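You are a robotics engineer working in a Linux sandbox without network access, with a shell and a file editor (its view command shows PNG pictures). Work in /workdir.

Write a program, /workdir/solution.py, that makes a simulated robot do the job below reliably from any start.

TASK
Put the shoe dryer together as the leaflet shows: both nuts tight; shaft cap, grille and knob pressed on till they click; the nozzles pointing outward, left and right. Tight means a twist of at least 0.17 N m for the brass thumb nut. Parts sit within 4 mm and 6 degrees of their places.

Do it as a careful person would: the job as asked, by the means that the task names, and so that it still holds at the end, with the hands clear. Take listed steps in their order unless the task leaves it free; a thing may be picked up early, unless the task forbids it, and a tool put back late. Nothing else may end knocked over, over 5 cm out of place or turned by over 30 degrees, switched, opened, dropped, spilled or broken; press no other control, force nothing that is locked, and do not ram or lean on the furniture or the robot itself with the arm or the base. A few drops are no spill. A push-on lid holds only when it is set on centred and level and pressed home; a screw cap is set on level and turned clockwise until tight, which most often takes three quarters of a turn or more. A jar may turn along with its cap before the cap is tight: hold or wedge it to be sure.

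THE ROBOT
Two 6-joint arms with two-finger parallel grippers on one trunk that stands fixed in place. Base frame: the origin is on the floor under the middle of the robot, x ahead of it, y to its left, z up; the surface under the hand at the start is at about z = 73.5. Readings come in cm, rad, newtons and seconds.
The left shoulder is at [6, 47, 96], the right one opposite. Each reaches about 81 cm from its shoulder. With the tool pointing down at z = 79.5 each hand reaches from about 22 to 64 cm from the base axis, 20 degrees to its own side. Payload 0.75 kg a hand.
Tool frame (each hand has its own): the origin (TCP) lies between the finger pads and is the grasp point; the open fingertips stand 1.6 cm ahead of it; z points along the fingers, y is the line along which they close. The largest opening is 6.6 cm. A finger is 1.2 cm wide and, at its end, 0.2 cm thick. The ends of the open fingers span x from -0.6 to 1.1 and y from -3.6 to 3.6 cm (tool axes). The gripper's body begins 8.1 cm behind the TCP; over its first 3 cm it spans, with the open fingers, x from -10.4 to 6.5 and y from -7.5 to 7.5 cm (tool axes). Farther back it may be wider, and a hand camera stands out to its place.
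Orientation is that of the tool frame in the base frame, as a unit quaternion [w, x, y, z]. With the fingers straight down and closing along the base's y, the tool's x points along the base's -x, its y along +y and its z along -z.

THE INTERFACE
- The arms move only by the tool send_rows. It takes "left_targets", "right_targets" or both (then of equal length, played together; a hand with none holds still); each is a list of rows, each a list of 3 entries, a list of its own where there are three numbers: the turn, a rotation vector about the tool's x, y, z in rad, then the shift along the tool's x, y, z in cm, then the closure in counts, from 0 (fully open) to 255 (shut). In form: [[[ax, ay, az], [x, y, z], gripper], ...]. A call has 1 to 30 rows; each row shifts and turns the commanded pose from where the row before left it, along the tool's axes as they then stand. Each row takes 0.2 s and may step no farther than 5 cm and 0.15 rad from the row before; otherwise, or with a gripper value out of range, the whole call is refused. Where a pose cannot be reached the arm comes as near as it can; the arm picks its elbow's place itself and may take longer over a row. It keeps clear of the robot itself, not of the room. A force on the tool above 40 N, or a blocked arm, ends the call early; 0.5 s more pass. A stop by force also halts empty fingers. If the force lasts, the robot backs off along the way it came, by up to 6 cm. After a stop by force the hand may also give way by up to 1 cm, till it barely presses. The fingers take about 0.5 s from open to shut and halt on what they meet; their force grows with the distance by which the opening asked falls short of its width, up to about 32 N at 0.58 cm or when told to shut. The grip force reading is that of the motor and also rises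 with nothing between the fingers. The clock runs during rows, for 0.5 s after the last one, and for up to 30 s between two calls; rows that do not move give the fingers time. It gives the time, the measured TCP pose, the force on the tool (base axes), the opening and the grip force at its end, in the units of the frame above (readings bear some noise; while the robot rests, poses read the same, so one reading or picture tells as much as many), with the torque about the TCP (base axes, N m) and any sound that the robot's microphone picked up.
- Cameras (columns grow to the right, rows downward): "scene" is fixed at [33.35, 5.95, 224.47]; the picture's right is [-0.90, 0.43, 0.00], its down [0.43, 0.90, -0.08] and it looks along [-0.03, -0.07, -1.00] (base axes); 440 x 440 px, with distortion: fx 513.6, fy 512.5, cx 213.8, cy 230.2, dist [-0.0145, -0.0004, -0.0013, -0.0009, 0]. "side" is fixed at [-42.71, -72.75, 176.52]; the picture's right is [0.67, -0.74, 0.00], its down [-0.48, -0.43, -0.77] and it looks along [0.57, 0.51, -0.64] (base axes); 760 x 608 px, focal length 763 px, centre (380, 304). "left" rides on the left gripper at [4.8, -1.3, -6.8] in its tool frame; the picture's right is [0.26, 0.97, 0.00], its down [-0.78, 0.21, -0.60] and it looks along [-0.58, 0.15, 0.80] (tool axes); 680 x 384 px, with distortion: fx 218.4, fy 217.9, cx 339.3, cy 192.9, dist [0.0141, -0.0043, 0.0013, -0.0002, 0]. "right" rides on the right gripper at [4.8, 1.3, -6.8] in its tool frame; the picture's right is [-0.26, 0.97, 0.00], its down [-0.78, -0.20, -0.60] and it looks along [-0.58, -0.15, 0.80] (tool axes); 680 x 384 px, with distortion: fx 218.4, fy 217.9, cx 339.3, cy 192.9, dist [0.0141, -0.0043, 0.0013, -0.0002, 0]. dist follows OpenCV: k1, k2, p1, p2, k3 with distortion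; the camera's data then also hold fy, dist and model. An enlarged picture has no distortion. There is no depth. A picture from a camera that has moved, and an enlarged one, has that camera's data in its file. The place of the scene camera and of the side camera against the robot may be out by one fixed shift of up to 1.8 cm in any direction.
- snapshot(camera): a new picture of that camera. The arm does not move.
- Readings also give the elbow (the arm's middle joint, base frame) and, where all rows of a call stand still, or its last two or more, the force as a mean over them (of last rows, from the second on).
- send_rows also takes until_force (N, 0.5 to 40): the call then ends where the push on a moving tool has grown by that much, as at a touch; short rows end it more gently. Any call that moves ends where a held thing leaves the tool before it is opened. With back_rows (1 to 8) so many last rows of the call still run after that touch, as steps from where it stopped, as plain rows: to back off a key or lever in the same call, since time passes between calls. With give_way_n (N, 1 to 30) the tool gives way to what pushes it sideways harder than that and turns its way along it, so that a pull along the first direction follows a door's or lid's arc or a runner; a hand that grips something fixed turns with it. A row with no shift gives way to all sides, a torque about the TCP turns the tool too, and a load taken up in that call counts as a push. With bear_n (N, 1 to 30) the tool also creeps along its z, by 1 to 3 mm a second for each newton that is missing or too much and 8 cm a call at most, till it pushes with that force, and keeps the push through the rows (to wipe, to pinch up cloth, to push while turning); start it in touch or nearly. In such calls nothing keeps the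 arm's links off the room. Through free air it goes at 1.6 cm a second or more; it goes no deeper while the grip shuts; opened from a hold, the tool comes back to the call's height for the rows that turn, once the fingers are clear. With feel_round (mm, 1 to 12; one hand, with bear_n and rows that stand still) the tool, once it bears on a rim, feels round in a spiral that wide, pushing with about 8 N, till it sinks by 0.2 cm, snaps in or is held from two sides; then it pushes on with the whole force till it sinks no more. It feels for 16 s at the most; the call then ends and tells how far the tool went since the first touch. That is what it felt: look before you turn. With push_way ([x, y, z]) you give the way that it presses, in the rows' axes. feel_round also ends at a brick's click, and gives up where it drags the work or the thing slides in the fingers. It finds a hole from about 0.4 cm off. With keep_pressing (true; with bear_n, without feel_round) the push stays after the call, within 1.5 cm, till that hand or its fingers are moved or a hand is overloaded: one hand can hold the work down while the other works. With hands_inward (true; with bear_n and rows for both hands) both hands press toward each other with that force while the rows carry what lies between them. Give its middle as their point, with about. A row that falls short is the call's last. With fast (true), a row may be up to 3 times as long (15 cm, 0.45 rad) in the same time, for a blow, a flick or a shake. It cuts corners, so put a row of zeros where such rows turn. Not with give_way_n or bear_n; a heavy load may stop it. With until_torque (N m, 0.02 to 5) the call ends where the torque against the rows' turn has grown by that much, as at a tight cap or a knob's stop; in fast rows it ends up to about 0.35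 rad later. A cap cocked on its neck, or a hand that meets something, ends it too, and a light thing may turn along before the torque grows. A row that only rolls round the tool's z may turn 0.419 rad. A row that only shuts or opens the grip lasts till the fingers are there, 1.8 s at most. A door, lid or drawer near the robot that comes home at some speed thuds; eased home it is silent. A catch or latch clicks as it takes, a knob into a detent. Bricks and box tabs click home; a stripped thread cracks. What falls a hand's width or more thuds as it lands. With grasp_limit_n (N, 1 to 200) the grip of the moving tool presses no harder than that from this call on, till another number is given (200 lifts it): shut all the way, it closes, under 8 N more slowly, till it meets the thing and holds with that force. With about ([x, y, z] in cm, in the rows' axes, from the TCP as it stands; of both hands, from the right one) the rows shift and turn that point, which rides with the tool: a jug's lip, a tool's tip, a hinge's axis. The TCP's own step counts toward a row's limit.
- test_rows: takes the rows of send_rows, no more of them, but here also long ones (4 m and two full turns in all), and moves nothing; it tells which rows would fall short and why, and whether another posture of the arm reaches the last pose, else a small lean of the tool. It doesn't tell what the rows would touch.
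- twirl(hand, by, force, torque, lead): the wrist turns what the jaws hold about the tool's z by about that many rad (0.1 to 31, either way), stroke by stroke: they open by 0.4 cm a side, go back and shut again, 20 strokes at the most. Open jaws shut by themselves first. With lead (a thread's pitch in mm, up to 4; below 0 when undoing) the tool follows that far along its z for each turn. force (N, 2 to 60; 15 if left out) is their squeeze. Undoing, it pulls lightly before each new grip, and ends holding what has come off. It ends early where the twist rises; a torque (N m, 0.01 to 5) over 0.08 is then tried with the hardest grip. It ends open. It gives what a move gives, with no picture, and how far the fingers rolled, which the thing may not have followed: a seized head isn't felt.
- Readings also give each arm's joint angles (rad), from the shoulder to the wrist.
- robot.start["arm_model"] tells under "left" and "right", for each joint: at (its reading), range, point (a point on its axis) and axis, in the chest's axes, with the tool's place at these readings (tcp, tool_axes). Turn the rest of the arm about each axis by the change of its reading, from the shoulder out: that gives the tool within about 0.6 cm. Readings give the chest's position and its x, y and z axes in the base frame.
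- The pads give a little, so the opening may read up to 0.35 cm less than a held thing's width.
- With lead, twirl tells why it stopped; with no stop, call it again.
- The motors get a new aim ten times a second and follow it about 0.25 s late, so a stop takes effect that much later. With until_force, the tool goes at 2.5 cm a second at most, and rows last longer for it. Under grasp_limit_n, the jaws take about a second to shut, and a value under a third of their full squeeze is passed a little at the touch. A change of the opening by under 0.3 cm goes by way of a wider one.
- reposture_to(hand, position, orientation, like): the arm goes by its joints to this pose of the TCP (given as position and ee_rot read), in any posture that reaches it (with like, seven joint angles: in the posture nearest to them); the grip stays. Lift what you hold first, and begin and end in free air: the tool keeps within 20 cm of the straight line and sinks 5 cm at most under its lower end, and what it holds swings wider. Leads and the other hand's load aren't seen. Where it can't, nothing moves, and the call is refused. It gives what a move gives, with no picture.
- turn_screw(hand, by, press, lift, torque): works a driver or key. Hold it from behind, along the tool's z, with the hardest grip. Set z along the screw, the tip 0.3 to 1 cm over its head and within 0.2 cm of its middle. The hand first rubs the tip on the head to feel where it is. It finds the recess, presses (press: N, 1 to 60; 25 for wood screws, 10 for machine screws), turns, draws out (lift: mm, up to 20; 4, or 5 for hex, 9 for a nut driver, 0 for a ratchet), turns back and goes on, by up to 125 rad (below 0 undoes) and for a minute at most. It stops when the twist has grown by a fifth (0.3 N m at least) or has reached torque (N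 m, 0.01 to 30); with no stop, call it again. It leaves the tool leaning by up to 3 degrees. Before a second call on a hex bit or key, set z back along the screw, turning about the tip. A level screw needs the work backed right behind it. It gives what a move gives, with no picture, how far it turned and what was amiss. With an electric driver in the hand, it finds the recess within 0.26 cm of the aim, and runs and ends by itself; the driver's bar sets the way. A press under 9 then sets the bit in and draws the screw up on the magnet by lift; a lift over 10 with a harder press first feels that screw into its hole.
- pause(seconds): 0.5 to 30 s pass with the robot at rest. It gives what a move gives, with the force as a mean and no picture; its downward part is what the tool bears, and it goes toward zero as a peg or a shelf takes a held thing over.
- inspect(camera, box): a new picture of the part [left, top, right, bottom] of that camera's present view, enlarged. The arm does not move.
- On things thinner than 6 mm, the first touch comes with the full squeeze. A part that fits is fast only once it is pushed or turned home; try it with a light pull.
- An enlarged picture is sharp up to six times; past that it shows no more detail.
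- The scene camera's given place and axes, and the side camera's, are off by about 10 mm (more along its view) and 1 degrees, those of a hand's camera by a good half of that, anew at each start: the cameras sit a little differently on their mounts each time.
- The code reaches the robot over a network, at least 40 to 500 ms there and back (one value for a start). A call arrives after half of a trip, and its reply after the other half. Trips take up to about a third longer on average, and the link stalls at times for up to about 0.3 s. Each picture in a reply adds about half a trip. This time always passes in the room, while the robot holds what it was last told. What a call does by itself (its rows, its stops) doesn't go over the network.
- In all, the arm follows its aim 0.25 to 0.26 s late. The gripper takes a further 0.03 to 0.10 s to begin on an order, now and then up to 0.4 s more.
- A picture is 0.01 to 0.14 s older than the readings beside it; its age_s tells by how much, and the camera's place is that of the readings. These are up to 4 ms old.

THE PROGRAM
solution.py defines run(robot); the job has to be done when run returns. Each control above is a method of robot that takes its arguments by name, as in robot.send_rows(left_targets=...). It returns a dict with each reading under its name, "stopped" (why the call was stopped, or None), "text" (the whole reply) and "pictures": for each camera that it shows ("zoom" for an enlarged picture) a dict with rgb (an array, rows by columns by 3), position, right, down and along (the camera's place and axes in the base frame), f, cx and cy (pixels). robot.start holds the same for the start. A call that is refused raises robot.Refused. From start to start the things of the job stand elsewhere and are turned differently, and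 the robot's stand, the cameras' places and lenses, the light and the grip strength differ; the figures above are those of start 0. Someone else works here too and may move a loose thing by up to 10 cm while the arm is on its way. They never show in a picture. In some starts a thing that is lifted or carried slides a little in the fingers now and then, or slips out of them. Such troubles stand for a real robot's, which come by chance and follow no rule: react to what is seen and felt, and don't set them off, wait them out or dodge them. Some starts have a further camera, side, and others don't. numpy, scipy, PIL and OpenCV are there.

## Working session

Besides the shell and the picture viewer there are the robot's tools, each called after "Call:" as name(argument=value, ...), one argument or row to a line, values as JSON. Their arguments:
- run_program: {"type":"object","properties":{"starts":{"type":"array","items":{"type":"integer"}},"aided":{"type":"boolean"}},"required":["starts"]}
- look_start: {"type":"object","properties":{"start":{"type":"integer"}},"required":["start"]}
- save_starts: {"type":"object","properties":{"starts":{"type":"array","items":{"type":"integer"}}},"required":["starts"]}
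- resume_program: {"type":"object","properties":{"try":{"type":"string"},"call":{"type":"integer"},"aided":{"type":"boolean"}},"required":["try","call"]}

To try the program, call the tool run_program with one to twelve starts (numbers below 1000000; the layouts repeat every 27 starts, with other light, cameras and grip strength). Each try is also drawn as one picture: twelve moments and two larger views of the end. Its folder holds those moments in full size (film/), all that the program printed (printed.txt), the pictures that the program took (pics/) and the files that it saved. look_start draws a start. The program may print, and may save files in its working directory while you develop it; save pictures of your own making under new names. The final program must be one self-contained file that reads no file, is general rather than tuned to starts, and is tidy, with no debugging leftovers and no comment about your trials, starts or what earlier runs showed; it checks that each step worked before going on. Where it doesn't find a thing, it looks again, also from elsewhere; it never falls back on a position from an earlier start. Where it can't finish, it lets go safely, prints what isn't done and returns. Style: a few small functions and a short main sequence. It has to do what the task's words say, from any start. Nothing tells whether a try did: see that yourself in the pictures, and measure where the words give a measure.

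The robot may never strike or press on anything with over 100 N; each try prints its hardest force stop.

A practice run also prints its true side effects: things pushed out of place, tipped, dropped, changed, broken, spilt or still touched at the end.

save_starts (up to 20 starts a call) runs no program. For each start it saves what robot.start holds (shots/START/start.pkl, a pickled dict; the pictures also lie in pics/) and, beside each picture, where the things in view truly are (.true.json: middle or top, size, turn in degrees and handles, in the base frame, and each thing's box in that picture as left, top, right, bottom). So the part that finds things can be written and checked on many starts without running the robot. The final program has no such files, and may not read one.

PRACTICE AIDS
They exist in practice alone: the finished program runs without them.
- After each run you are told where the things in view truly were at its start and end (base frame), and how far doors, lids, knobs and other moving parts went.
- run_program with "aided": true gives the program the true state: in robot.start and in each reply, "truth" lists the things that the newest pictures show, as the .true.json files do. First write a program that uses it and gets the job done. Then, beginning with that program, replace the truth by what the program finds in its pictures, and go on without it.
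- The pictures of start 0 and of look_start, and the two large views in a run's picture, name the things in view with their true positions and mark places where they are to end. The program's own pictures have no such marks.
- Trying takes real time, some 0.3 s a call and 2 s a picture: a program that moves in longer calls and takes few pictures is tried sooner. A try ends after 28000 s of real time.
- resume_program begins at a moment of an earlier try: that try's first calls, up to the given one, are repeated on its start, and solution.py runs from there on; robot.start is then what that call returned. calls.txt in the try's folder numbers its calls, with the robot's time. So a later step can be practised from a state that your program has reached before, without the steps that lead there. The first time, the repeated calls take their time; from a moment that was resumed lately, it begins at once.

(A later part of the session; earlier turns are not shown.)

```bash
cd /workdir && cat src/j_hands.py
```

```text
# ---------------------------------------------------------------- picking up and putting on

TIGHT_TWIST = 0.24
THREAD_ANGLE = 39.0


def unspun(kind, T, like):
    """A round thing's pose T, turned about its axis to be nearest to another."""
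    return pose(T[:3, 3], between(like[:3, 2], T[:3, 2]) @ like[:3, :3]) if kind in ROUND else T


def hover_over(thing, tool):
    """The tool drawn back till its fingertips are clear of the thing."""
    return backed(tool, 3.6 - carry(inv(tool) @ thing.T, thing.shape.corners)[:, 2].min())


def track(cell, arm, thing, reach, tilt=None, guesses=()):
    """Measure a resting thing's pose from close by; tell whether it was seen."""
    view = cell.screened(arm.look(thing.middle(), thing.shape.radius + reach), thing)
    tilt, fits = tilt or (8 if thing.kind == "nozzle" else 0.7), []
    nearer = unit(view.eye - thing.middle())
    for T in [*guesses, thing.T, shifted(thing.T, 0.7 * nearer), shifted(thing.T, -0.7 * nearer)]:
        fits.append(locate(thing.shape, [view], T, doubt((2, 2, 0.3), (tilt, tilt, 15)), reach))
        if fits[-1].score > 0.55 and len(fits) > len(guesses):
            break
    fit = max(fits, key=lambda fit: fit.score * (fit.count >= 40))
    print("  track", thing.kind, round(fit.score, 2), fit.count, offset(fit.T, thing.T)[:3], offset(fit.T, thing.T)[3:] / DEG)  #dbg
    show(view, (thing.shape, fit.T))  #dbg
    if fit.score < 0.37 or fit.count < 40:
        return False
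    thing.T = unspun(thing.kind, fit.T, thing.T)
    return True


def check_hold(arm, view=None, reach=0.6):
    """Measure how the load sits in the fingers; tell by what angle it has turned in them."""
    thing, before, axes = arm.load, arm.load.T, arm.tool()[:3, :3]
    view = view or arm.look(thing.middle(), thing.shape.radius + 0.6)
    fit = locate(thing.shape, [view], before, doubt((0.4, 0.15, 0.3), (2, 3, 3), axes), reach)
    slips, swings = (0, -6, 6, -12, 12, -20, 20, -30, 30), range(40, 330, 12) if thing.kind in TOP_HEAVY else ()
    for least, angles in (max(0.5, 0.85 * arm.match), slips), (0.41, swings):
        if fit.score < least:
            turned = [nudged(before, np.r_[0, 0, 0, a * DEG * axes[:, 1]], carry(arm.tool(), UP)) for a in angles]
            slid = [locate(thing.shape, [view], T, doubt((1, 0.2, 1), 5, axes), 1.5, 1) for T in turned]
            fit = max([fit] + slid, key=lambda f: f.score * min(1, f.count / (0.8 * fit.count + 1)) + 0.08 * (f is fit))
    print("  hold", round(fit.score, 2), fit.count, arm.width, offset(inv(arm.tool()) @ fit.T, arm.held) * np.r_[1, 1, 1, [1 / DEG] * 3])  #dbg
    show(view, (thing.shape, fit.T))  #dbg
    if fit.score > 0.3:
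        thing.T = unspun(thing.kind, fit.T, before)
        arm.held, arm.match = inv(arm.tool()) @ thing.T, fit.score
    angle = norm(offset(thing.T, before)[3:])
    if angle > 22 * DEG:
        raise Trouble(f"the {thing.kind} has swung round in the fingers")
    return angle


def roomy_opening(cell, thing, tool, slacks):
    """The widest of these openings for which there is room round a thing."""
    terrain, tool = cell.bench.terrain(thing), raised(tool, 0.4)
    widths = [opening(thing.kind, slack) for slack in slacks]
    return max((w for w in widths if terrain.clearance(carry(tool, hand_points(w))) >= 0.4), default=opening(thing.kind))


def reach_for(cell, arm, thing, tool):
    """Bring the open fingers round a thing, watching it on the way."""
    grip, tilt = inv(thing.T) @ tool, 5 if cell.bench.on_housing(thing) and not thing.slot else None
    arm.closure = closure_for(roomy_opening(cell, thing, tool, (1.1, 1.45, 1.8)))
    cell.travel(arm, raised(hover_over(thing, tool), 1))
    for look, reach in enumerate((2.0, 1.0, 0.6, 0.6)):
        before = thing.middle()
        if not track(cell, arm, thing, reach, tilt):
            cell.bench.ghosts.append(thing)
            raise Trouble(f"the {thing.kind} is not where it was", thing)
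        arm.glide(hover_over(thing, thing.T @ grip))
        if look and norm(thing.middle() - before) < 0.3:
            break
    arm.glide(backed(thing.T @ grip, 1.4), 1.0, until_force=12)
    if arm.ease(thing.T @ grip, 8) > 0.6:
        arm.glide(hover_over(thing, arm.tool()), 1.0)
        raise Trouble(f"the fingers do not get round the {thing.kind}")
    print("  at pick", offset(arm.tool(), thing.T @ grip)[:3])  #dbg


def pick(cell, move):
    arm, thing = cell.use(move.side), move.thing
    reach_for(cell, arm, thing, move.pick)
    arm.load, arm.held, arm.match = thing, inv(arm.tool()) @ thing.T, 0.7
    arm.grip(0)
    arm.follow(cell.rising(arm, arm.tool(), 4))
    arm.snapped = False
    check_hold(arm)
    return arm


def tool_for(cell, arm, goal):
    """The tool's pose that brings the load to the goal, in the handiest of its like turns."""
    kind = arm.load.kind
    turns = range(0, 360, 6) if kind in ROUND else [0, 180] if kind == "filter" else [0]
    tools = np.array([goal @ flat(0, 0, 0, a * DEG) @ inv(arm.held) for a in turns])
    for terrain, lift in ((cell.bench.terrain(arm.load), 0), (cell.bench.terrain(arm.load), 0.8), (None, 0.8)):
        cost = efforts(arm.chain, raised(tools, lift), terrain, opening(kind))
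        if cost.min() < np.inf:
            return tools[cost.argmin()]
    return tools[norm(arm.chain.wrist(tools), axis=1).argmin()]


def goal_for(cell, slot, like):
    """The slot's pose, in the one of its equal turns that is nearest to another pose."""
    goals = [cell.bench.housing.T @ slot.place @ flat(0, 0, 0, a) for a in (0, math.pi * (slot.kind == "filter"))]
    return unspun(slot.kind, min(goals, key=lambda T: norm(T - like)), like)


def sight_seat(cell, arm, slot):
    """The slot's pose and the load's, measured in one enlarged view."""
    goal = goal_for(cell, slot, arm.load.T)
    rim = raised(goal, slot.rim - slot.place[2, 3])[:3, 3]
    view = arm.look((rim + arm.load.middle()) / 2, arm.load.shape.radius + 1.5 + norm(rim - arm.load.middle()) / 2)
    check_hold(arm, view, 0.3)
    if slot.kind == "nozzle":
        base = min((t for t in cell.bench.things if t.slot and "tube" in t.kind), key=lambda t: norm(t.T[:2, 3] - goal[:2, 3]))
        shape, view, unsure, reach = base.shape, cell.screened(view, base), doubt((0.4, 0.4, 0.15), 0.7), 0.8
    else:
        base, (shape, view), unsure, reach = cell.bench.housing, cell.landmark(view), doubt((0.15, 0.15, 0.05), 0.2), 0.3
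    fit = locate(shape, [view], base.T, unsure, reach)
    seen = unspun(base.kind, fit.T, base.T) @ inv(base.T) @ goal if fit.score > 0.3 else goal
    print("  seat", round(fit.score, 2), fit.count, offset(seen, goal)[:3], "load off", offset(arm.load.T, seen) * np.r_[1, 1, 1, [1 / DEG] * 3])  #dbg
    show(view, (shape, fit.T))  #dbg
    if fit.count > 150 and fit.score < 0.2 and slot.kind not in ("nozzle", "lid"):
        raise Trouble(f"the seat of the {slot.kind} is not where it was")
    return seen


class Hunch:
    """Where to try next for a seat, beside the place at which it was seen along a line of sight."""

    def __init__(self, sight):
        steps = np.linspace(-0.6, 0.6, 31)
        self.spots, self.aim = np.stack(np.meshgrid(steps, steps), -1).reshape(-1, 2), np.zeros(2)
        spread = 0.09 ** 2 * np.eye(2) + 0.25 ** 2 * np.outer(sight[:2], sight[:2])
        self.odds = (1 + (self.spots @ inv(spread) * self.spots).sum(1) / 4) ** -3

    def rule_out(self, spot):
        far = norm(self.spots - spot, axis=1)
        self.odds *= 1 - 0.6 * np.exp(-(far / 0.16) ** 2)
        self.aim = self.spots[np.argmax(self.odds * np.exp(-far / 0.5))]


def creep(arm, goal, lift, calm, hunch):
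    """Lower the load in small steps, steering it over its seat and feeling round; tell whether it went in."""
    kind, touches, inside = arm.load.kind, 0, -0.4
    for step in range(45):
        miss, push = offset(goal, arm.load.T), arm.force[2] - calm
        height = -miss[2] - lift
        print("     ", step, -miss[:2], round(height, 2), arm.force, miss[3:] / DEG, hunch.aim)  #dbg
        if arm.snapped or height < inside:
            return True
        if touches > (3 if kind in ("filter", "nozzle", "grille") else 14) or touches and norm(arm.force[:2]) > 15:
            break
        if push > 5 and height < 0.6:
            inside, touches = inside if touches else height - 0.22, touches + 1
            hunch.rule_out(-miss[:2])
        aside, tilt = miss[:2] + hunch.aim, miss[3:] - np.clip(miss[3:], -0.6 * DEG, 0.6 * DEG)
        over = touches or height < -0.1 or norm(aside) < 0.08 + 0.004 * step + 0.5 * max(height - 0.2, 0)
        sink = np.interp(push, (2, 5, 8, 11), (-max(0.14, 0.3 * height), -0.04, 0, 0.1)) if over else 0
        arm.nudge(np.r_[0.7 * aside, sink, 0.4 * tilt], arm.load.T[:3, 3])
    return kind in SNAPPING and height < (0.2 if kind == "grille" else -0.2)


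def lower(arm, point, level, calm):
    """Take a point of the tool straight down till it clicks or bears on something at about this level."""
    goal = np.r_[carry(arm.tool(), point)[:2], level]
    for _ in range(20):
        miss = goal - carry(arm.tool(), point)
        print("   lower", -miss, arm.force)  #dbg
        if arm.snapped or arm.force[2] - calm > 5 or miss[2] > 0.8:
            break
        aside = 0.7 * (miss[:2] - np.clip(miss[:2], -0.12, 0.12))
        arm.nudge(np.r_[aside, np.clip(0.4 * miss[2], -0.6, -0.15), 0, 0, 0], carry(arm.tool(), point))


def press(arm, level, lift, calm):
    """Push the load down till it clicks or sits; tell whether it is in."""
    thing = arm.load
    if thing.kind == "filter" and check_hold(arm) > 3 * DEG:
        return False
    lower(arm, arm.held[:3, 3], level, calm)
    for force in range(6, 18 if thing.kind in SNAPPING else 14, 2):
        if arm.snapped or thing.kind not in SNAPPING and thing.T[2, 3] < level + 0.25:
            break
        arm.bear(force * UP, arm.held[:3, 3])
        print("   press", force, round(thing.T[2, 3] - level, 2), arm.force, arm.lag / DEG)  #dbg
    if arm.snapped:
        return True
    check_hold(arm)
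    print("   in", round(thing.T[2, 3] - level, 2), thing.T[:3, 2])  #dbg
    return thing.T[2, 3] < level + min(0.6 * lift, 0.45) and angle_between(thing.T[:3, 2], UP) < 5 * DEG


def let_go(cell, arm):
    """Open as wide as there is room, and draw back. The least pull would undo a click, so that push stays on."""
    thing, arm.load = arm.load, None
    if not arm.snapped:
        arm.relax()
    arm.grip(roomy_opening(cell, thing, arm.tool(), (1.1, 1.5, 2.0, 2.6)))
    arm.glide(hover_over(thing, arm.tool()), 1.0)
    thing.fast = arm.snapped and thing.kind in SNAPPING


def put_down(cell, arm, goal):
    thing, tool = arm.load, tool_for(cell, arm, goal)
    goal, arm.snapped = tool @ arm.held, False
    cell.travel(arm, raised(tool, 3))
    check_hold(arm)
    calm = arm.force[2]
    arm.glide(raised(goal, 1) @ inv(arm.held), 1.0, until_force=10)
    lower(arm, arm.held[:3, 3], goal[2, 3], calm)
    if thing.T[2, 3] > goal[2, 3] + 1:
        raise Trouble(f"something keeps the {thing.kind} off the table")
    let_go(cell, arm)
    if not track(cell, arm, thing, 1.5):
        raise Trouble(f"the {thing.kind} did not stay where it was put", thing)


def insert(cell, arm, slot):
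    """Bring the load to its slot and put it in."""
    lift, hunch = slot.rim - slot.place[2, 3], None
    for attempt in range(3 if slot.kind == "lid" else 7):
        above = raised(tool_for(cell, arm, cell.bench.housing.T @ slot.place), lift + 3)
        if not attempt or norm((above - arm.tool())[:3, 3]) > 1.5:
            cell.travel(arm, above)
        if slot.kind != "lid" and not cell.keep_sight(arm):
            continue
        arm.glide(raised(sight_seat(cell, arm, slot), lift + 0.8) @ inv(arm.held), 0.7)
        goal, calm = sight_seat(cell, arm, slot), arm.force[2]
        hunch = hunch or Hunch(unit((goal - arm.camera())[:3, 3]))
        cell.calibration.doubt_housing(0.1, 0.2 * DEG)
        if creep(arm, goal, lift, calm, hunch) and press(arm, goal[2, 3], lift, calm):
            return
        arm.glide(raised(arm.tool(), goal[2, 3] + lift + 3 - arm.load.T[2, 3]), 0.7)
    raise Trouble(f"the {slot.kind} does not go in")


def confirm(cell, arm, thing, slot):
    """Look at a thing that should be in its slot, and note it as fitted if it is; tell whether it was seen."""
    if slot.kind != "lid":
        cell.sight_housing(arm, 3)
    goal = goal_for(cell, slot, thing.T)
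    guesses = [goal @ flat(0, 0, 0, a * DEG) for a in ((0, -10, 10, -22, 22) if slot.kind == "nozzle" else [0])]
    if not thing.fast and not track(cell, arm, thing, 1.0, 2.5, guesses):
        return False
    goal = goal_for(cell, slot, thing.T)
    miss = offset(thing.T, goal, thing.shape.middle)
    print("  FINAL", thing.kind, thing.fast, miss * np.r_[1, 1, 1, [1 / DEG] * 3])  #dbg
    sits = norm(miss[:2]) < 0.8 and miss[2] < 0.5 and abs(miss[3:]).max() < 4.5 * DEG
    if thing.fast or sits:
        thing.slot, thing.T = slot, goal
    elif norm(miss[:2]) < 0.8:
        thing.T[2, 3] = max(thing.T[2, 3], goal[2, 3])
    return True


def mount(cell, arm, slot):
    """Fit the load into its slot, let go and see that it sits."""
    thing = arm.load
    insert(cell, arm, slot)
    let_go(cell, arm)
    if not confirm(cell, arm, thing, slot):
        raise Trouble(f"the {thing.kind} is not to be seen in its place", thing)
    if not thing.slot:
        raise Trouble(f"the {thing.kind} does not sit right")


def push_home(cell, thing):
    """Press a seated part with the shut fingertips till it clicks."""
    top, before = thing.shape.corners[:, 2].max(), thing.T
    arm, tool = cell.approach(gazes(carry(thing.T, top * UP), [0]) @ pose(-TIPS), 0, thing)
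    if not cell.keep_sight(arm):
        return
    arm.glide(raised(thing.T @ inv(before) @ tool, 1), 0.7)
    arm.glide(raised(thing.T @ inv(before) @ tool, 0.7))
    arm.snapped = False
    lower(arm, TIPS, thing.T[2, 3] + top, arm.force[2])
    for force in range(6, 32, 2):
        if not arm.snapped:
            arm.bear(force * UP, TIPS)
            print("   push", force, carry(arm.tool(), TIPS) - carry(thing.T, top * UP), arm.force)  #dbg
    arm.relax()
    arm.glide(raised(arm.tool(), 3), 1.0)
    thing.fast = arm.snapped
    if not thing.fast:
        thing.slot = None
        raise Trouble(f"the {thing.kind} does not click")


def nut_pose(cell, nut):
    """Where a nut should be on its stud after the turns that it has had."""
    return raised(goal_for(cell, nut.slot, nut.T), -THREAD * min(1, nut.turned / THREAD_ANGLE))


def wrench(arm, place, idle):
    """Twist on in small steps with the hardest grip; tell whether the nut stands a tight twist."""
    arm.grip(0)
    aim = arm.q
    for _ in range(14):
        print("    wrench", round(arm.q[5], 3), "twist", round(arm.twist, 2), "idle", round(idle, 2), arm.force, arm.width)  #dbg
        if arm.twist > TIGHT_TWIST + max(idle, 0.04):
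            return True
        last, aim = aim, arm.pivoted(aim + np.eye(6)[5] * (0.1 if arm.twist < 0.15 else 0.05), PADS, place)
        arm.lead(aim - last)
    return False


def stroke(arm, nut, angle):
    """Grip the nut, turn it by up to this angle and open; tell whether it proved tight."""
    place, first = nut.T[:3, 3], arm.q[5]
    arm.sweep(first + 0.1, PADS, place)
    idle = arm.twist
    arm.grip(2.0)
    if nut.turned < 7:
        arm.nudge(np.array([0, 0, -0.12, 0, 0, 0]), place)
    stopped = arm.sweep(first + angle, PADS, place, until_torque=0.12)
    nut.turned += arm.q[5] - first - 0.1
    print("   stroke", round(nut.turned, 1), "twist", round(arm.twist, 2), "idle", round(idle, 2), arm.force, arm.width, str(stopped)[:70])  #dbg
    tight = "torque" in (stopped or "") and wrench(arm, place, idle)
    arm.grip(3.8)
    return tight


def tighten(cell, nut):
    """Run a nut down in strokes till it proves tight twice in a row."""
    top, nut.T, proofs = goal_for(cell, nut.slot, nut.T), nut_pose(cell, nut), 0
    cost, side, tool, angle = cell.bench.strokes(top, cell.bench.terrain(nut))
    if cost == np.inf:
        raise Trouble("no hand gets over the nut")
    print("TIGHTEN", side, round(cost, 1), angle, tool[:3, 2])  #dbg
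    arm = cell.use(side)
    reach_for(cell, arm, nut, tool)
    first = arm.q[5]
    for _ in range(math.ceil(46 / angle) + 8):
        proofs = proofs + 1 if stroke(arm, nut, angle) else 0
        arm.sweep(first, PADS, nut.T[:3, 3])
        if proofs == 2:
            break
        track(cell, arm, nut, 0.5)
        centred = shifted(tool, (nut.T - top)[:3, 3] * (1, 1, 0))
        print("   nut", offset(nut.T, nut_pose(cell, nut))[:3], "tool", offset(arm.tool(), centred, PADS) * np.r_[1, 1, 1, [1 / DEG] * 3])  #dbg
        if norm(offset(arm.tool(), centred, PADS) * (1, 1, 1, 7, 7, 7)) > 0.4:
            arm.ease(centred, 8)
    arm.glide(hover_over(nut, arm.tool()), 1.0)
    cell.calibration.doubt_housing(0.3, 1 * DEG)
    cell.sight_housing(arm, 3)
    seat = raised(goal_for(cell, nut.slot, nut.T), -THREAD)
    if not track(cell, arm, nut, 1.0, 0.7, [seat]):
        raise Trouble("the nut is not on its stud", nut)
    print("  TIGHT", proofs, round(nut.turned, 1), offset(nut.T, seat)[:3])  #dbg
    nut.fast = proofs == 2 and (nut.T[2, 3] < seat[2, 3] + 0.4 or nut.turned > 0.85 * THREAD_ANGLE)
    nut.T = seat
    if not nut.fast:
        raise Trouble("the nut is not tight yet")


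def tug(cell, site):
    """Slide the housing to the site by one of its walls."""
    housing = cell.bench.housing
    site = pose(site[:3, 3], housing.T[:3, :3])
    move = cell.bench.tugs(site, cell.bench.terrain())
    if move.cost == np.inf:
        raise Trouble("no hand gets at the housing's wall")
    arm, grip = cell.use(move.side), inv(housing.T) @ move.pick
    arm.closure = closure_for(2.2)
    cell.travel(arm, backed(move.pick, 5))
    if not cell.keep_sight(arm):
        raise Trouble("the housing is not where it was")
    arm.glide(backed(housing.T @ grip, 3))
    if arm.ease(housing.T @ grip, 8) < 0.7:
        arm.grip(0)
        grip = inv(housing.T) @ arm.tool()
        arm.glide(site @ grip, 1.0)
        print("  tugged", offset(arm.tool(), site @ grip) * np.r_[1, 1, 1, [1 / DEG] * 3], arm.force, arm.reply["stopped"])  #dbg
        arm.relax()
        cell.calibration.doubt_housing(1.5, 6 * DEG, arm.tool() @ inv(grip))
        cell.shift_housing(cell.calibration.housing())
        arm.grip(2.2)
    arm.glide(backed(arm.tool(), 5))
    cell.study_housing(move.side)
```

```bash
cd /workdir && cat src/g_plan.py src/k_job.py
```

```text
# ---------------------------------------------------------------- planning grips

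Grip = collections.namedtuple("Grip", "width heights depth floor aside", defaults=[0.38])
GRIPS = {  # what is pinched: its width, the heights to pinch at, how far out on the pads, the tips' lowest height
    "fan": Grip(5.4, [1.0], 0.9, 0.2),
    "cap": Grip(1.4, [0.75], 1.15, 0.25),
    "filter": Grip(0.8, [4.1], 0.8, 3.0),
    "pot": Grip(4.0, [2.9], 0.6, 1.5),
    "lid": Grip(5.1, [0.2], 1.45, 0.0),
    "nut": Grip(2.38, [1.1], 0.85, 0.25, 0.3),
    "grille": Grip(5.6, [0.75], 1.25, 0.38),
    "knob": Grip(2.4, [0.8], 1.1, 0.25),
    "long tube": Grip(3.4, [10.3, 8.0, 5.0, 11.6], 0.6, 1.0),
    "short tube": Grip(3.4, [4.6, 2.6, 5.6], 0.6, 0.8),
    "nozzle": Grip(3.44, [1.6, 2.5], 0.7, 0.25),
}
SPOUT = pose((1.9, 0, 5.6), about_y(63 * DEG))
PADS, TIPS, LENS = np.array([(0.3, 0, 1.05), (0.385, 0, 1.6), (4.8, 0, -6.8)])
THREAD = 0.6
WALL = Grip(0.4, [5.0], 0.6, 3.0)
ROUND = ("fan", "cap", "pot", "nut", "grille", "knob", "long tube", "short tube")
TIPPY = {"filter": 15, "nozzle": 6}
SNAPPING = ("cap", "grille", "knob")
TOP_HEAVY = ("nozzle", "long tube", "short tube")
DOWNWARD = about_y(math.pi)


class Thing:
    """A thing on the bench; slot is where it has been fitted, fast whether it clicked or is tight."""

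    def __init__(self, kind, T):
        self.kind, self.shape, self.T = kind, SHAPES[kind], T
        self.slot, self.fast, self.turned = None, False, 0.0

    def hulls(self, T=None):
        return [hull.moved(self.T if T is None else T) for hull in self.shape.hulls]

    def middle(self):
        return carry(self.T, self.shape.middle)


class Terrain:
    """A height map of the bench, widened by growing margins, and tool poses that led to trouble."""

    CELL, LOW, SIZE = 0.2, np.array([-4, -95]), np.array([520, 950])
    MARGINS = (0, 0.2, 0.4, 0.8, 1.2, 1.8, 2.6, 3.6)

    def __init__(self, ground, hulls, failed=()):
        top, self.failed = ground.copy(), failed
        for hull in hulls:
            (i0, j0), (i1, j1) = self.cells(hull.corners.min(0)), self.cells(hull.corners.max(0)) + 1
            xy = self.LOW + self.CELL * (np.stack(np.mgrid[i0:i1, j0:j1], -1) + 0.5)
            planes = hull.planes[hull.planes[:, 2] > 0.05]
            roof = (-(xy @ planes[:, :2].T + planes[:, 3] - 0.1 * norm(planes[:, :2], axis=1)) / planes[:, 2]).min(-1)
            covered = np.zeros(roof.shape, np.uint8)
            cv2.fillConvexPoly(covered, cv2.convexHull((self.cells(hull.corners) - (i0, j0))[:, ::-1].astype(np.int32)), 1)
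            np.maximum(top[i0:i1, j0:j1], np.minimum(roof, hull.corners[:, 2].max()) * covered, out=top[i0:i1, j0:j1])
        self.levels = [top]
        for k in range(1, round(self.MARGINS[-1] / self.CELL) + 1):
            top = cv2.dilate(top, cv2.getStructuringElement(cv2.MORPH_CROSS if k % 2 else cv2.MORPH_RECT, (3, 3)))
            if round(k * self.CELL, 1) in self.MARGINS:
                self.levels.append(top)

    @classmethod
    def cells(cls, points):
        return np.clip(((points[..., :2] - cls.LOW) / cls.CELL).astype(int), 0, cls.SIZE - 1)

    def clearance(self, points):
        """The level room round each set of points; below zero where one lies in something."""
        index, z = self.cells(points) @ (self.SIZE[1], 1), points[..., 2]
        room = np.full(points.shape[:-2], -1.0)
        for margin, level in zip(self.MARGINS, self.levels):
            room[(z > level.take(index)).all(-1)] = margin
        return room


def carry_all(poses, points):
    return points @ np.swapaxes(poses[..., :3, :3], -1, -2) + poses[..., None, :3, 3]


def opening(kind, slack=None):
    return min(OPEN, GRIPS[kind].width + (slack or (0.7 if kind == "filter" else 1.1)))


def pinch(grip, place, yaw, lean):
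    """The tool's pose whose pads meet at place, leaning about the line along which they close."""
    T = pose(place, about_z(yaw) @ about_y(lean) @ DOWNWARD) @ pose((-grip.aside, 0, -grip.depth))
    return shifted(T, UP * max(0, grip.floor - carry(T, hand_points(grip.width)[:12])[:, 2].min()))


@functools.cache
def grips_of(kind):
    """Tool poses in the thing's frame: one row for each way to hold it, one column for each
    turn of the thing that makes no difference."""
    grip, shape = GRIPS[kind], SHAPES[kind]
    leans = np.array([0, 7, 15, 22, 30, 37, 44, 50, 57, 65, 75, 90]) * DEG
    places, yaws, turns = [(0, 0, z) for z in grip.heights], [0], range(0, 360, 12)
    if kind == "nozzle":
        yaws, turns = np.arange(0, 360, 15) * DEG, [0]
    elif kind == "filter":
        turns = [0, 180]
    elif kind == "lid":
        places, yaws, turns = [(0, k * 4.93, grip.heights[0]) for k in (-1, 1)], [0, math.pi], [0]
    grips = [pinch(grip, place, yaw, lean) for place in places for yaw in yaws for lean in np.r_[leans, -leans[1:]]]
    if kind == "nozzle":
        grips += [pinch(grip, places[0], yaw, a * DEG) for yaw in yaws[::2] for a in range(110, 251, 20)]
        grips += [SPOUT @ pinch(grip._replace(floor=-9), (0, 0, 0), yaw, a * DEG) for yaw in yaws for a in range(-135, 136, 15)
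                  if abs(a) > 25 or math.sin(yaw) ** 2 < 0.1]
    skin = np.r_[hand_points(opening(kind, 1.8))[:48], hand_points(grip.width + 0.3)[48:]]
    if kind != "lid":
        grips = [G for G in grips if min(hull.gap(carry(G, skin)).min() for hull in shape.hulls) > 0.15
                 and carry(inv(G), shape.corners)[:, 2].min() > -6]
    return np.array([[flat(0, 0, 0, a * DEG) @ G for a in turns] for G in grips])


@functools.cache
def drawbacks(kind):
    """A cost for grips that hold less surely, or that spoil the hand camera's view."""
    grips, shape = grips_of(kind), SHAPES[kind]
    if kind != "nozzle":
        return 5 * (kind == "filter") * grips[..., 2, 0].clip(0)
    to_lens = norm(carry_all(inv(grips), shape.corners) - LENS, axis=-1).min(-1)
    fingers = carry_all(grips, hand_points(GRIPS[kind].width)[48:])
    to_fingers = np.min([hull.gap(fingers).min(-1) for hull in shape.hulls], 0)
    by_spout = carry_all(grips, PADS[None])[..., 0, 2] > 4.5
    return by_spout * (3 + 4 * abs(grips[..., 2, 1])) + (4.2 - to_lens).clip(0, 2) + 1.0 * (to_fingers < 0.22)


def rests_of(kind):
    """Attitudes in which a thing can be set down."""
    turns = [flat(0, 0, 0, a * DEG) for a in (range(0, 360, 45) if kind in ("nozzle", "filter", "lid") else [0])]
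    downs = FALLEN[kind][:2] if kind == "nozzle" else []
    return turns + [T @ pose(axes=between(np.array(down), -UP)) for T in turns for down in downs]


def backed(T, distance):
    return T @ pose((0, 0, -distance))


def crowding(tools, terrain, width):
    """A cost for the hand's nearness to things; infinite where it is blocked, or its way out is."""
    skin = hand_points(width)
    points = carry_all(tools, np.r_[skin, skin[skin[:, 2] < -14][::2] - (0, 0, 6)])
    points[..., 24:, 2] -= 0.4
    room = terrain.clearance(points)
    return np.where(room < 0.2, np.inf, 1.5 / (room + 0.1).clip(0.1))


def efforts(chain, tools, terrain, width):
    """What it costs to go to these tool poses; infinite where they are out of reach or blocked."""
    cost = chain.strain(tools) + 2.5 * (1 + tools[..., 2, 2]).clip(0) ** 0.5
    some = np.isfinite(cost)
    near = tools[some]
    cost[some] += 0.4 * (chain.strain(raised(near, 3)).clip(0, 9) + chain.strain(backed(near, 5)).clip(0, 9))
    if terrain is not None:
        cost[some] += np.where(terrain.clearance(chain.forearm(near)) < 2.6, np.inf, crowding(near, terrain, width))
        for T in terrain.failed:
            unlike = ((near - T) ** 2)[:, :3, :3].sum((1, 2))
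            cost[some] += 4 * np.exp(-unlike / 0.3) * (norm((near - T)[:, :3, 3], axis=1) < 7)
    return cost


def best_turns(chain, kind, T, terrain, extra=0):
    """For each grip of a thing at T: its least cost and the tool's pose for that."""
    tools = T @ grips_of(kind)
    cost = efforts(chain, tools, terrain, opening(kind)) + extra + drawbacks(kind)
    return cost.min(1), tools[np.arange(len(tools)), cost.argmin(1)]


# ---------------------------------------------------------------- the job

def carry_out(cell, move):
    if move.cost == np.inf:
        raise Trouble("there is no way to get at the part")
    print("MOVE", move.thing.kind, move.side, bool(move.slot), round(move.cost, 1), move.pick[:3, 3], move.pick[:3, 2], move.goal[:3, 3])  #dbg
    if move.slot and move.slot.kind == "lid":
        arm = cell.use(move.side)
        cell.travel(arm, raised(move.goal @ inv(move.thing.T) @ move.pick, 5))
        cell.keep_sight(arm)
    arm = pick(cell, move)
    if move.slot:
        mount(cell, arm, move.slot)
    else:
        put_down(cell, arm, move.goal)


def free_hands(cell):
    """Set down whatever is held."""
    for arm in cell.arms.values():
        if arm.load:
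            put_down(cell, arm, cell.bench.parking(arm.load, arm.chain, arm.held))
        elif arm.width < 1.5:
            arm.grip(1.8)


def look_for_lost(cell, thing, slot):
    """Look from close by for a thing that was lost over the housing: in its slot, then beside it."""
    bench, place = cell.bench, thing.middle()
    level = FEET + (DECK if bench.fitted(SLOTS["lid"][0]) else RIM if thing.kind == "lid" else 0.55)
    thing.slot = None
    if slot and slot.kind == thing.kind:
        thing.T = goal_for(cell, slot, thing.T)
        arm = cell.peer(thing.middle(), np.array([6, 9, 13]) + thing.shape.radius)
        if confirm(cell, arm, thing, slot):
            return bench.things.append(thing)
    place[2] = TABLE + level
    cell.scan(cell.peer(place, (14, 18, 24)), thing.kind, (bench.housing.middle(), 15), level)


def recover(cell, lost, slot):
    """After trouble: empty the hands, and find out where everything is."""
    free_hands(cell)
    while lost:
        thing = lost.pop()
        if thing in cell.bench.things:
            cell.bench.things.remove(thing)
        if box_gaps(cell.bench.housing.T, thing.middle()[None, :2])[0] < 2 and thing.T[2, 3] > TABLE + 0.3:
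            look_for_lost(cell, thing, slot)
    cell.take_stock()


def persist(cell, step, done, slot=None):
    """Repeat a step till it is done."""
    troubles, lost, shaken = 0, [], False
    for _ in range(20):
        try:
            if shaken:
                recover(cell, lost, slot)
            if done():
                return
            shaken = False
            step()
        except Trouble as trouble:
            print("Trouble:", trouble)
            troubles, shaken = troubles + 1, True
            lost += [trouble.lost] if trouble.lost else []
            cell.bench.failed += [cell.arms[cell.busy].tool()] if cell.busy else []
            if troubles > 6:
                raise
    raise Trouble("the parts keep being in each other's way")


def bring_in_reach(cell):
    """Clear a way and slide the housing to where the arms can do every step."""
    bench = cell.bench
    for kind in GRIPS:
        for _ in range(bench.missing(kind)):
            cell.search(kind)
    site = bench.best_site()
    bench.reserved = bench.swept(site)
    print("SITE", bench.housing.T[:3, 3], site[:3, 3])  #dbg

    def step():
        way = [thing for thing in bench.loose() if bench.in_path(site, carry(thing.T, thing.shape.corners))]
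        carry_out(cell, cheapest(bench.aside(thing, []) for thing in way)) if way else tug(cell, site)

    persist(cell, step, lambda: norm((bench.housing.T - site)[:2, 3]) < 1.5)
    bench.reserved = []


def is_done(bench, slot):
    thing = bench.fitted(slot)
    return thing is not None and (thing.fast or slot.kind not in SNAPPING + ("nut",))


def fill(cell, slot):
    def step():
        if cell.bench.fitted(slot):
            return (tighten if slot.kind == "nut" else push_home)(cell, cell.bench.fitted(slot))
        if not cell.bench.loose(slot.kind):
            cell.take_stock()
        if not cell.bench.loose(slot.kind):
            cell.search(slot.kind)
        move = cell.bench.next_move(slot)
        carry_out(cell, move)
        if move.slot is not slot:
            move.thing.slot = None

    persist(cell, step, lambda: is_done(cell.bench, slot), slot)
    print("== done", slot.kind, "call", cell.robot.n, "cpu", round(time.process_time()), "wall", round(time.time() - T0))  #dbg


def review(cell):
    """See from above that no nozzle has been brushed since it was put on; look closer at any that seems so."""
    bench, view = cell.bench, cell.overview()
    housing = cell.fit_housing(view, 0, ON_TABLE).T
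    for slot in SLOTS["nozzle"]:
        nozzle, T = bench.fitted(slot), housing @ slot.place
        view.blockers = [hull for thing in bench.things if thing is not nozzle for hull in thing.hulls()]
        fit = locate(nozzle.shape, [view], T, doubt((1, 1, 0.1), (1, 1, 15)), 1.0)
        print("  REVIEW", round(fit.score, 2), offset(fit.T, T) * np.r_[1, 1, 1, [1 / DEG] * 3])  #dbg
        if fit.score < 0.25 or abs(offset(fit.T, T)[5]) > 4 * DEG:
            bench.things.remove(nozzle)
            look_for_lost(cell, nozzle, slot)
            fill(cell, slot)


def stand_down(cell):
    """Leave the hands empty and clear, as far as that can be done."""
    for step in (free_hands, free_hands, lambda cell: cell.use(None)):
        try:
            step(cell)
        except (Trouble, ValueError, cell.robot.Refused) as trouble:
            print("Trouble:", trouble)


def run(robot):
    cell = Cell(robot)
    try:
        cell.start()
        save(cell, "survey")  #dbg
        bring_in_reach(cell)
        for slots in SLOTS.values():
            for slot in cell.bench.in_order(slots):
                fill(cell, slot)
        review(cell)
    except (Trouble, ValueError, robot.Refused) as trouble:
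        import traceback; traceback.print_exc(file=sys.stdout)  #dbg
        print("Stopped:", trouble)
    stand_down(cell)
    undone = [slot.kind for slot in ALL_SLOTS if not is_done(cell.bench, slot)]
    print("Not done: " + ", ".join(undone) if undone else "The shoe dryer is put together.")
```

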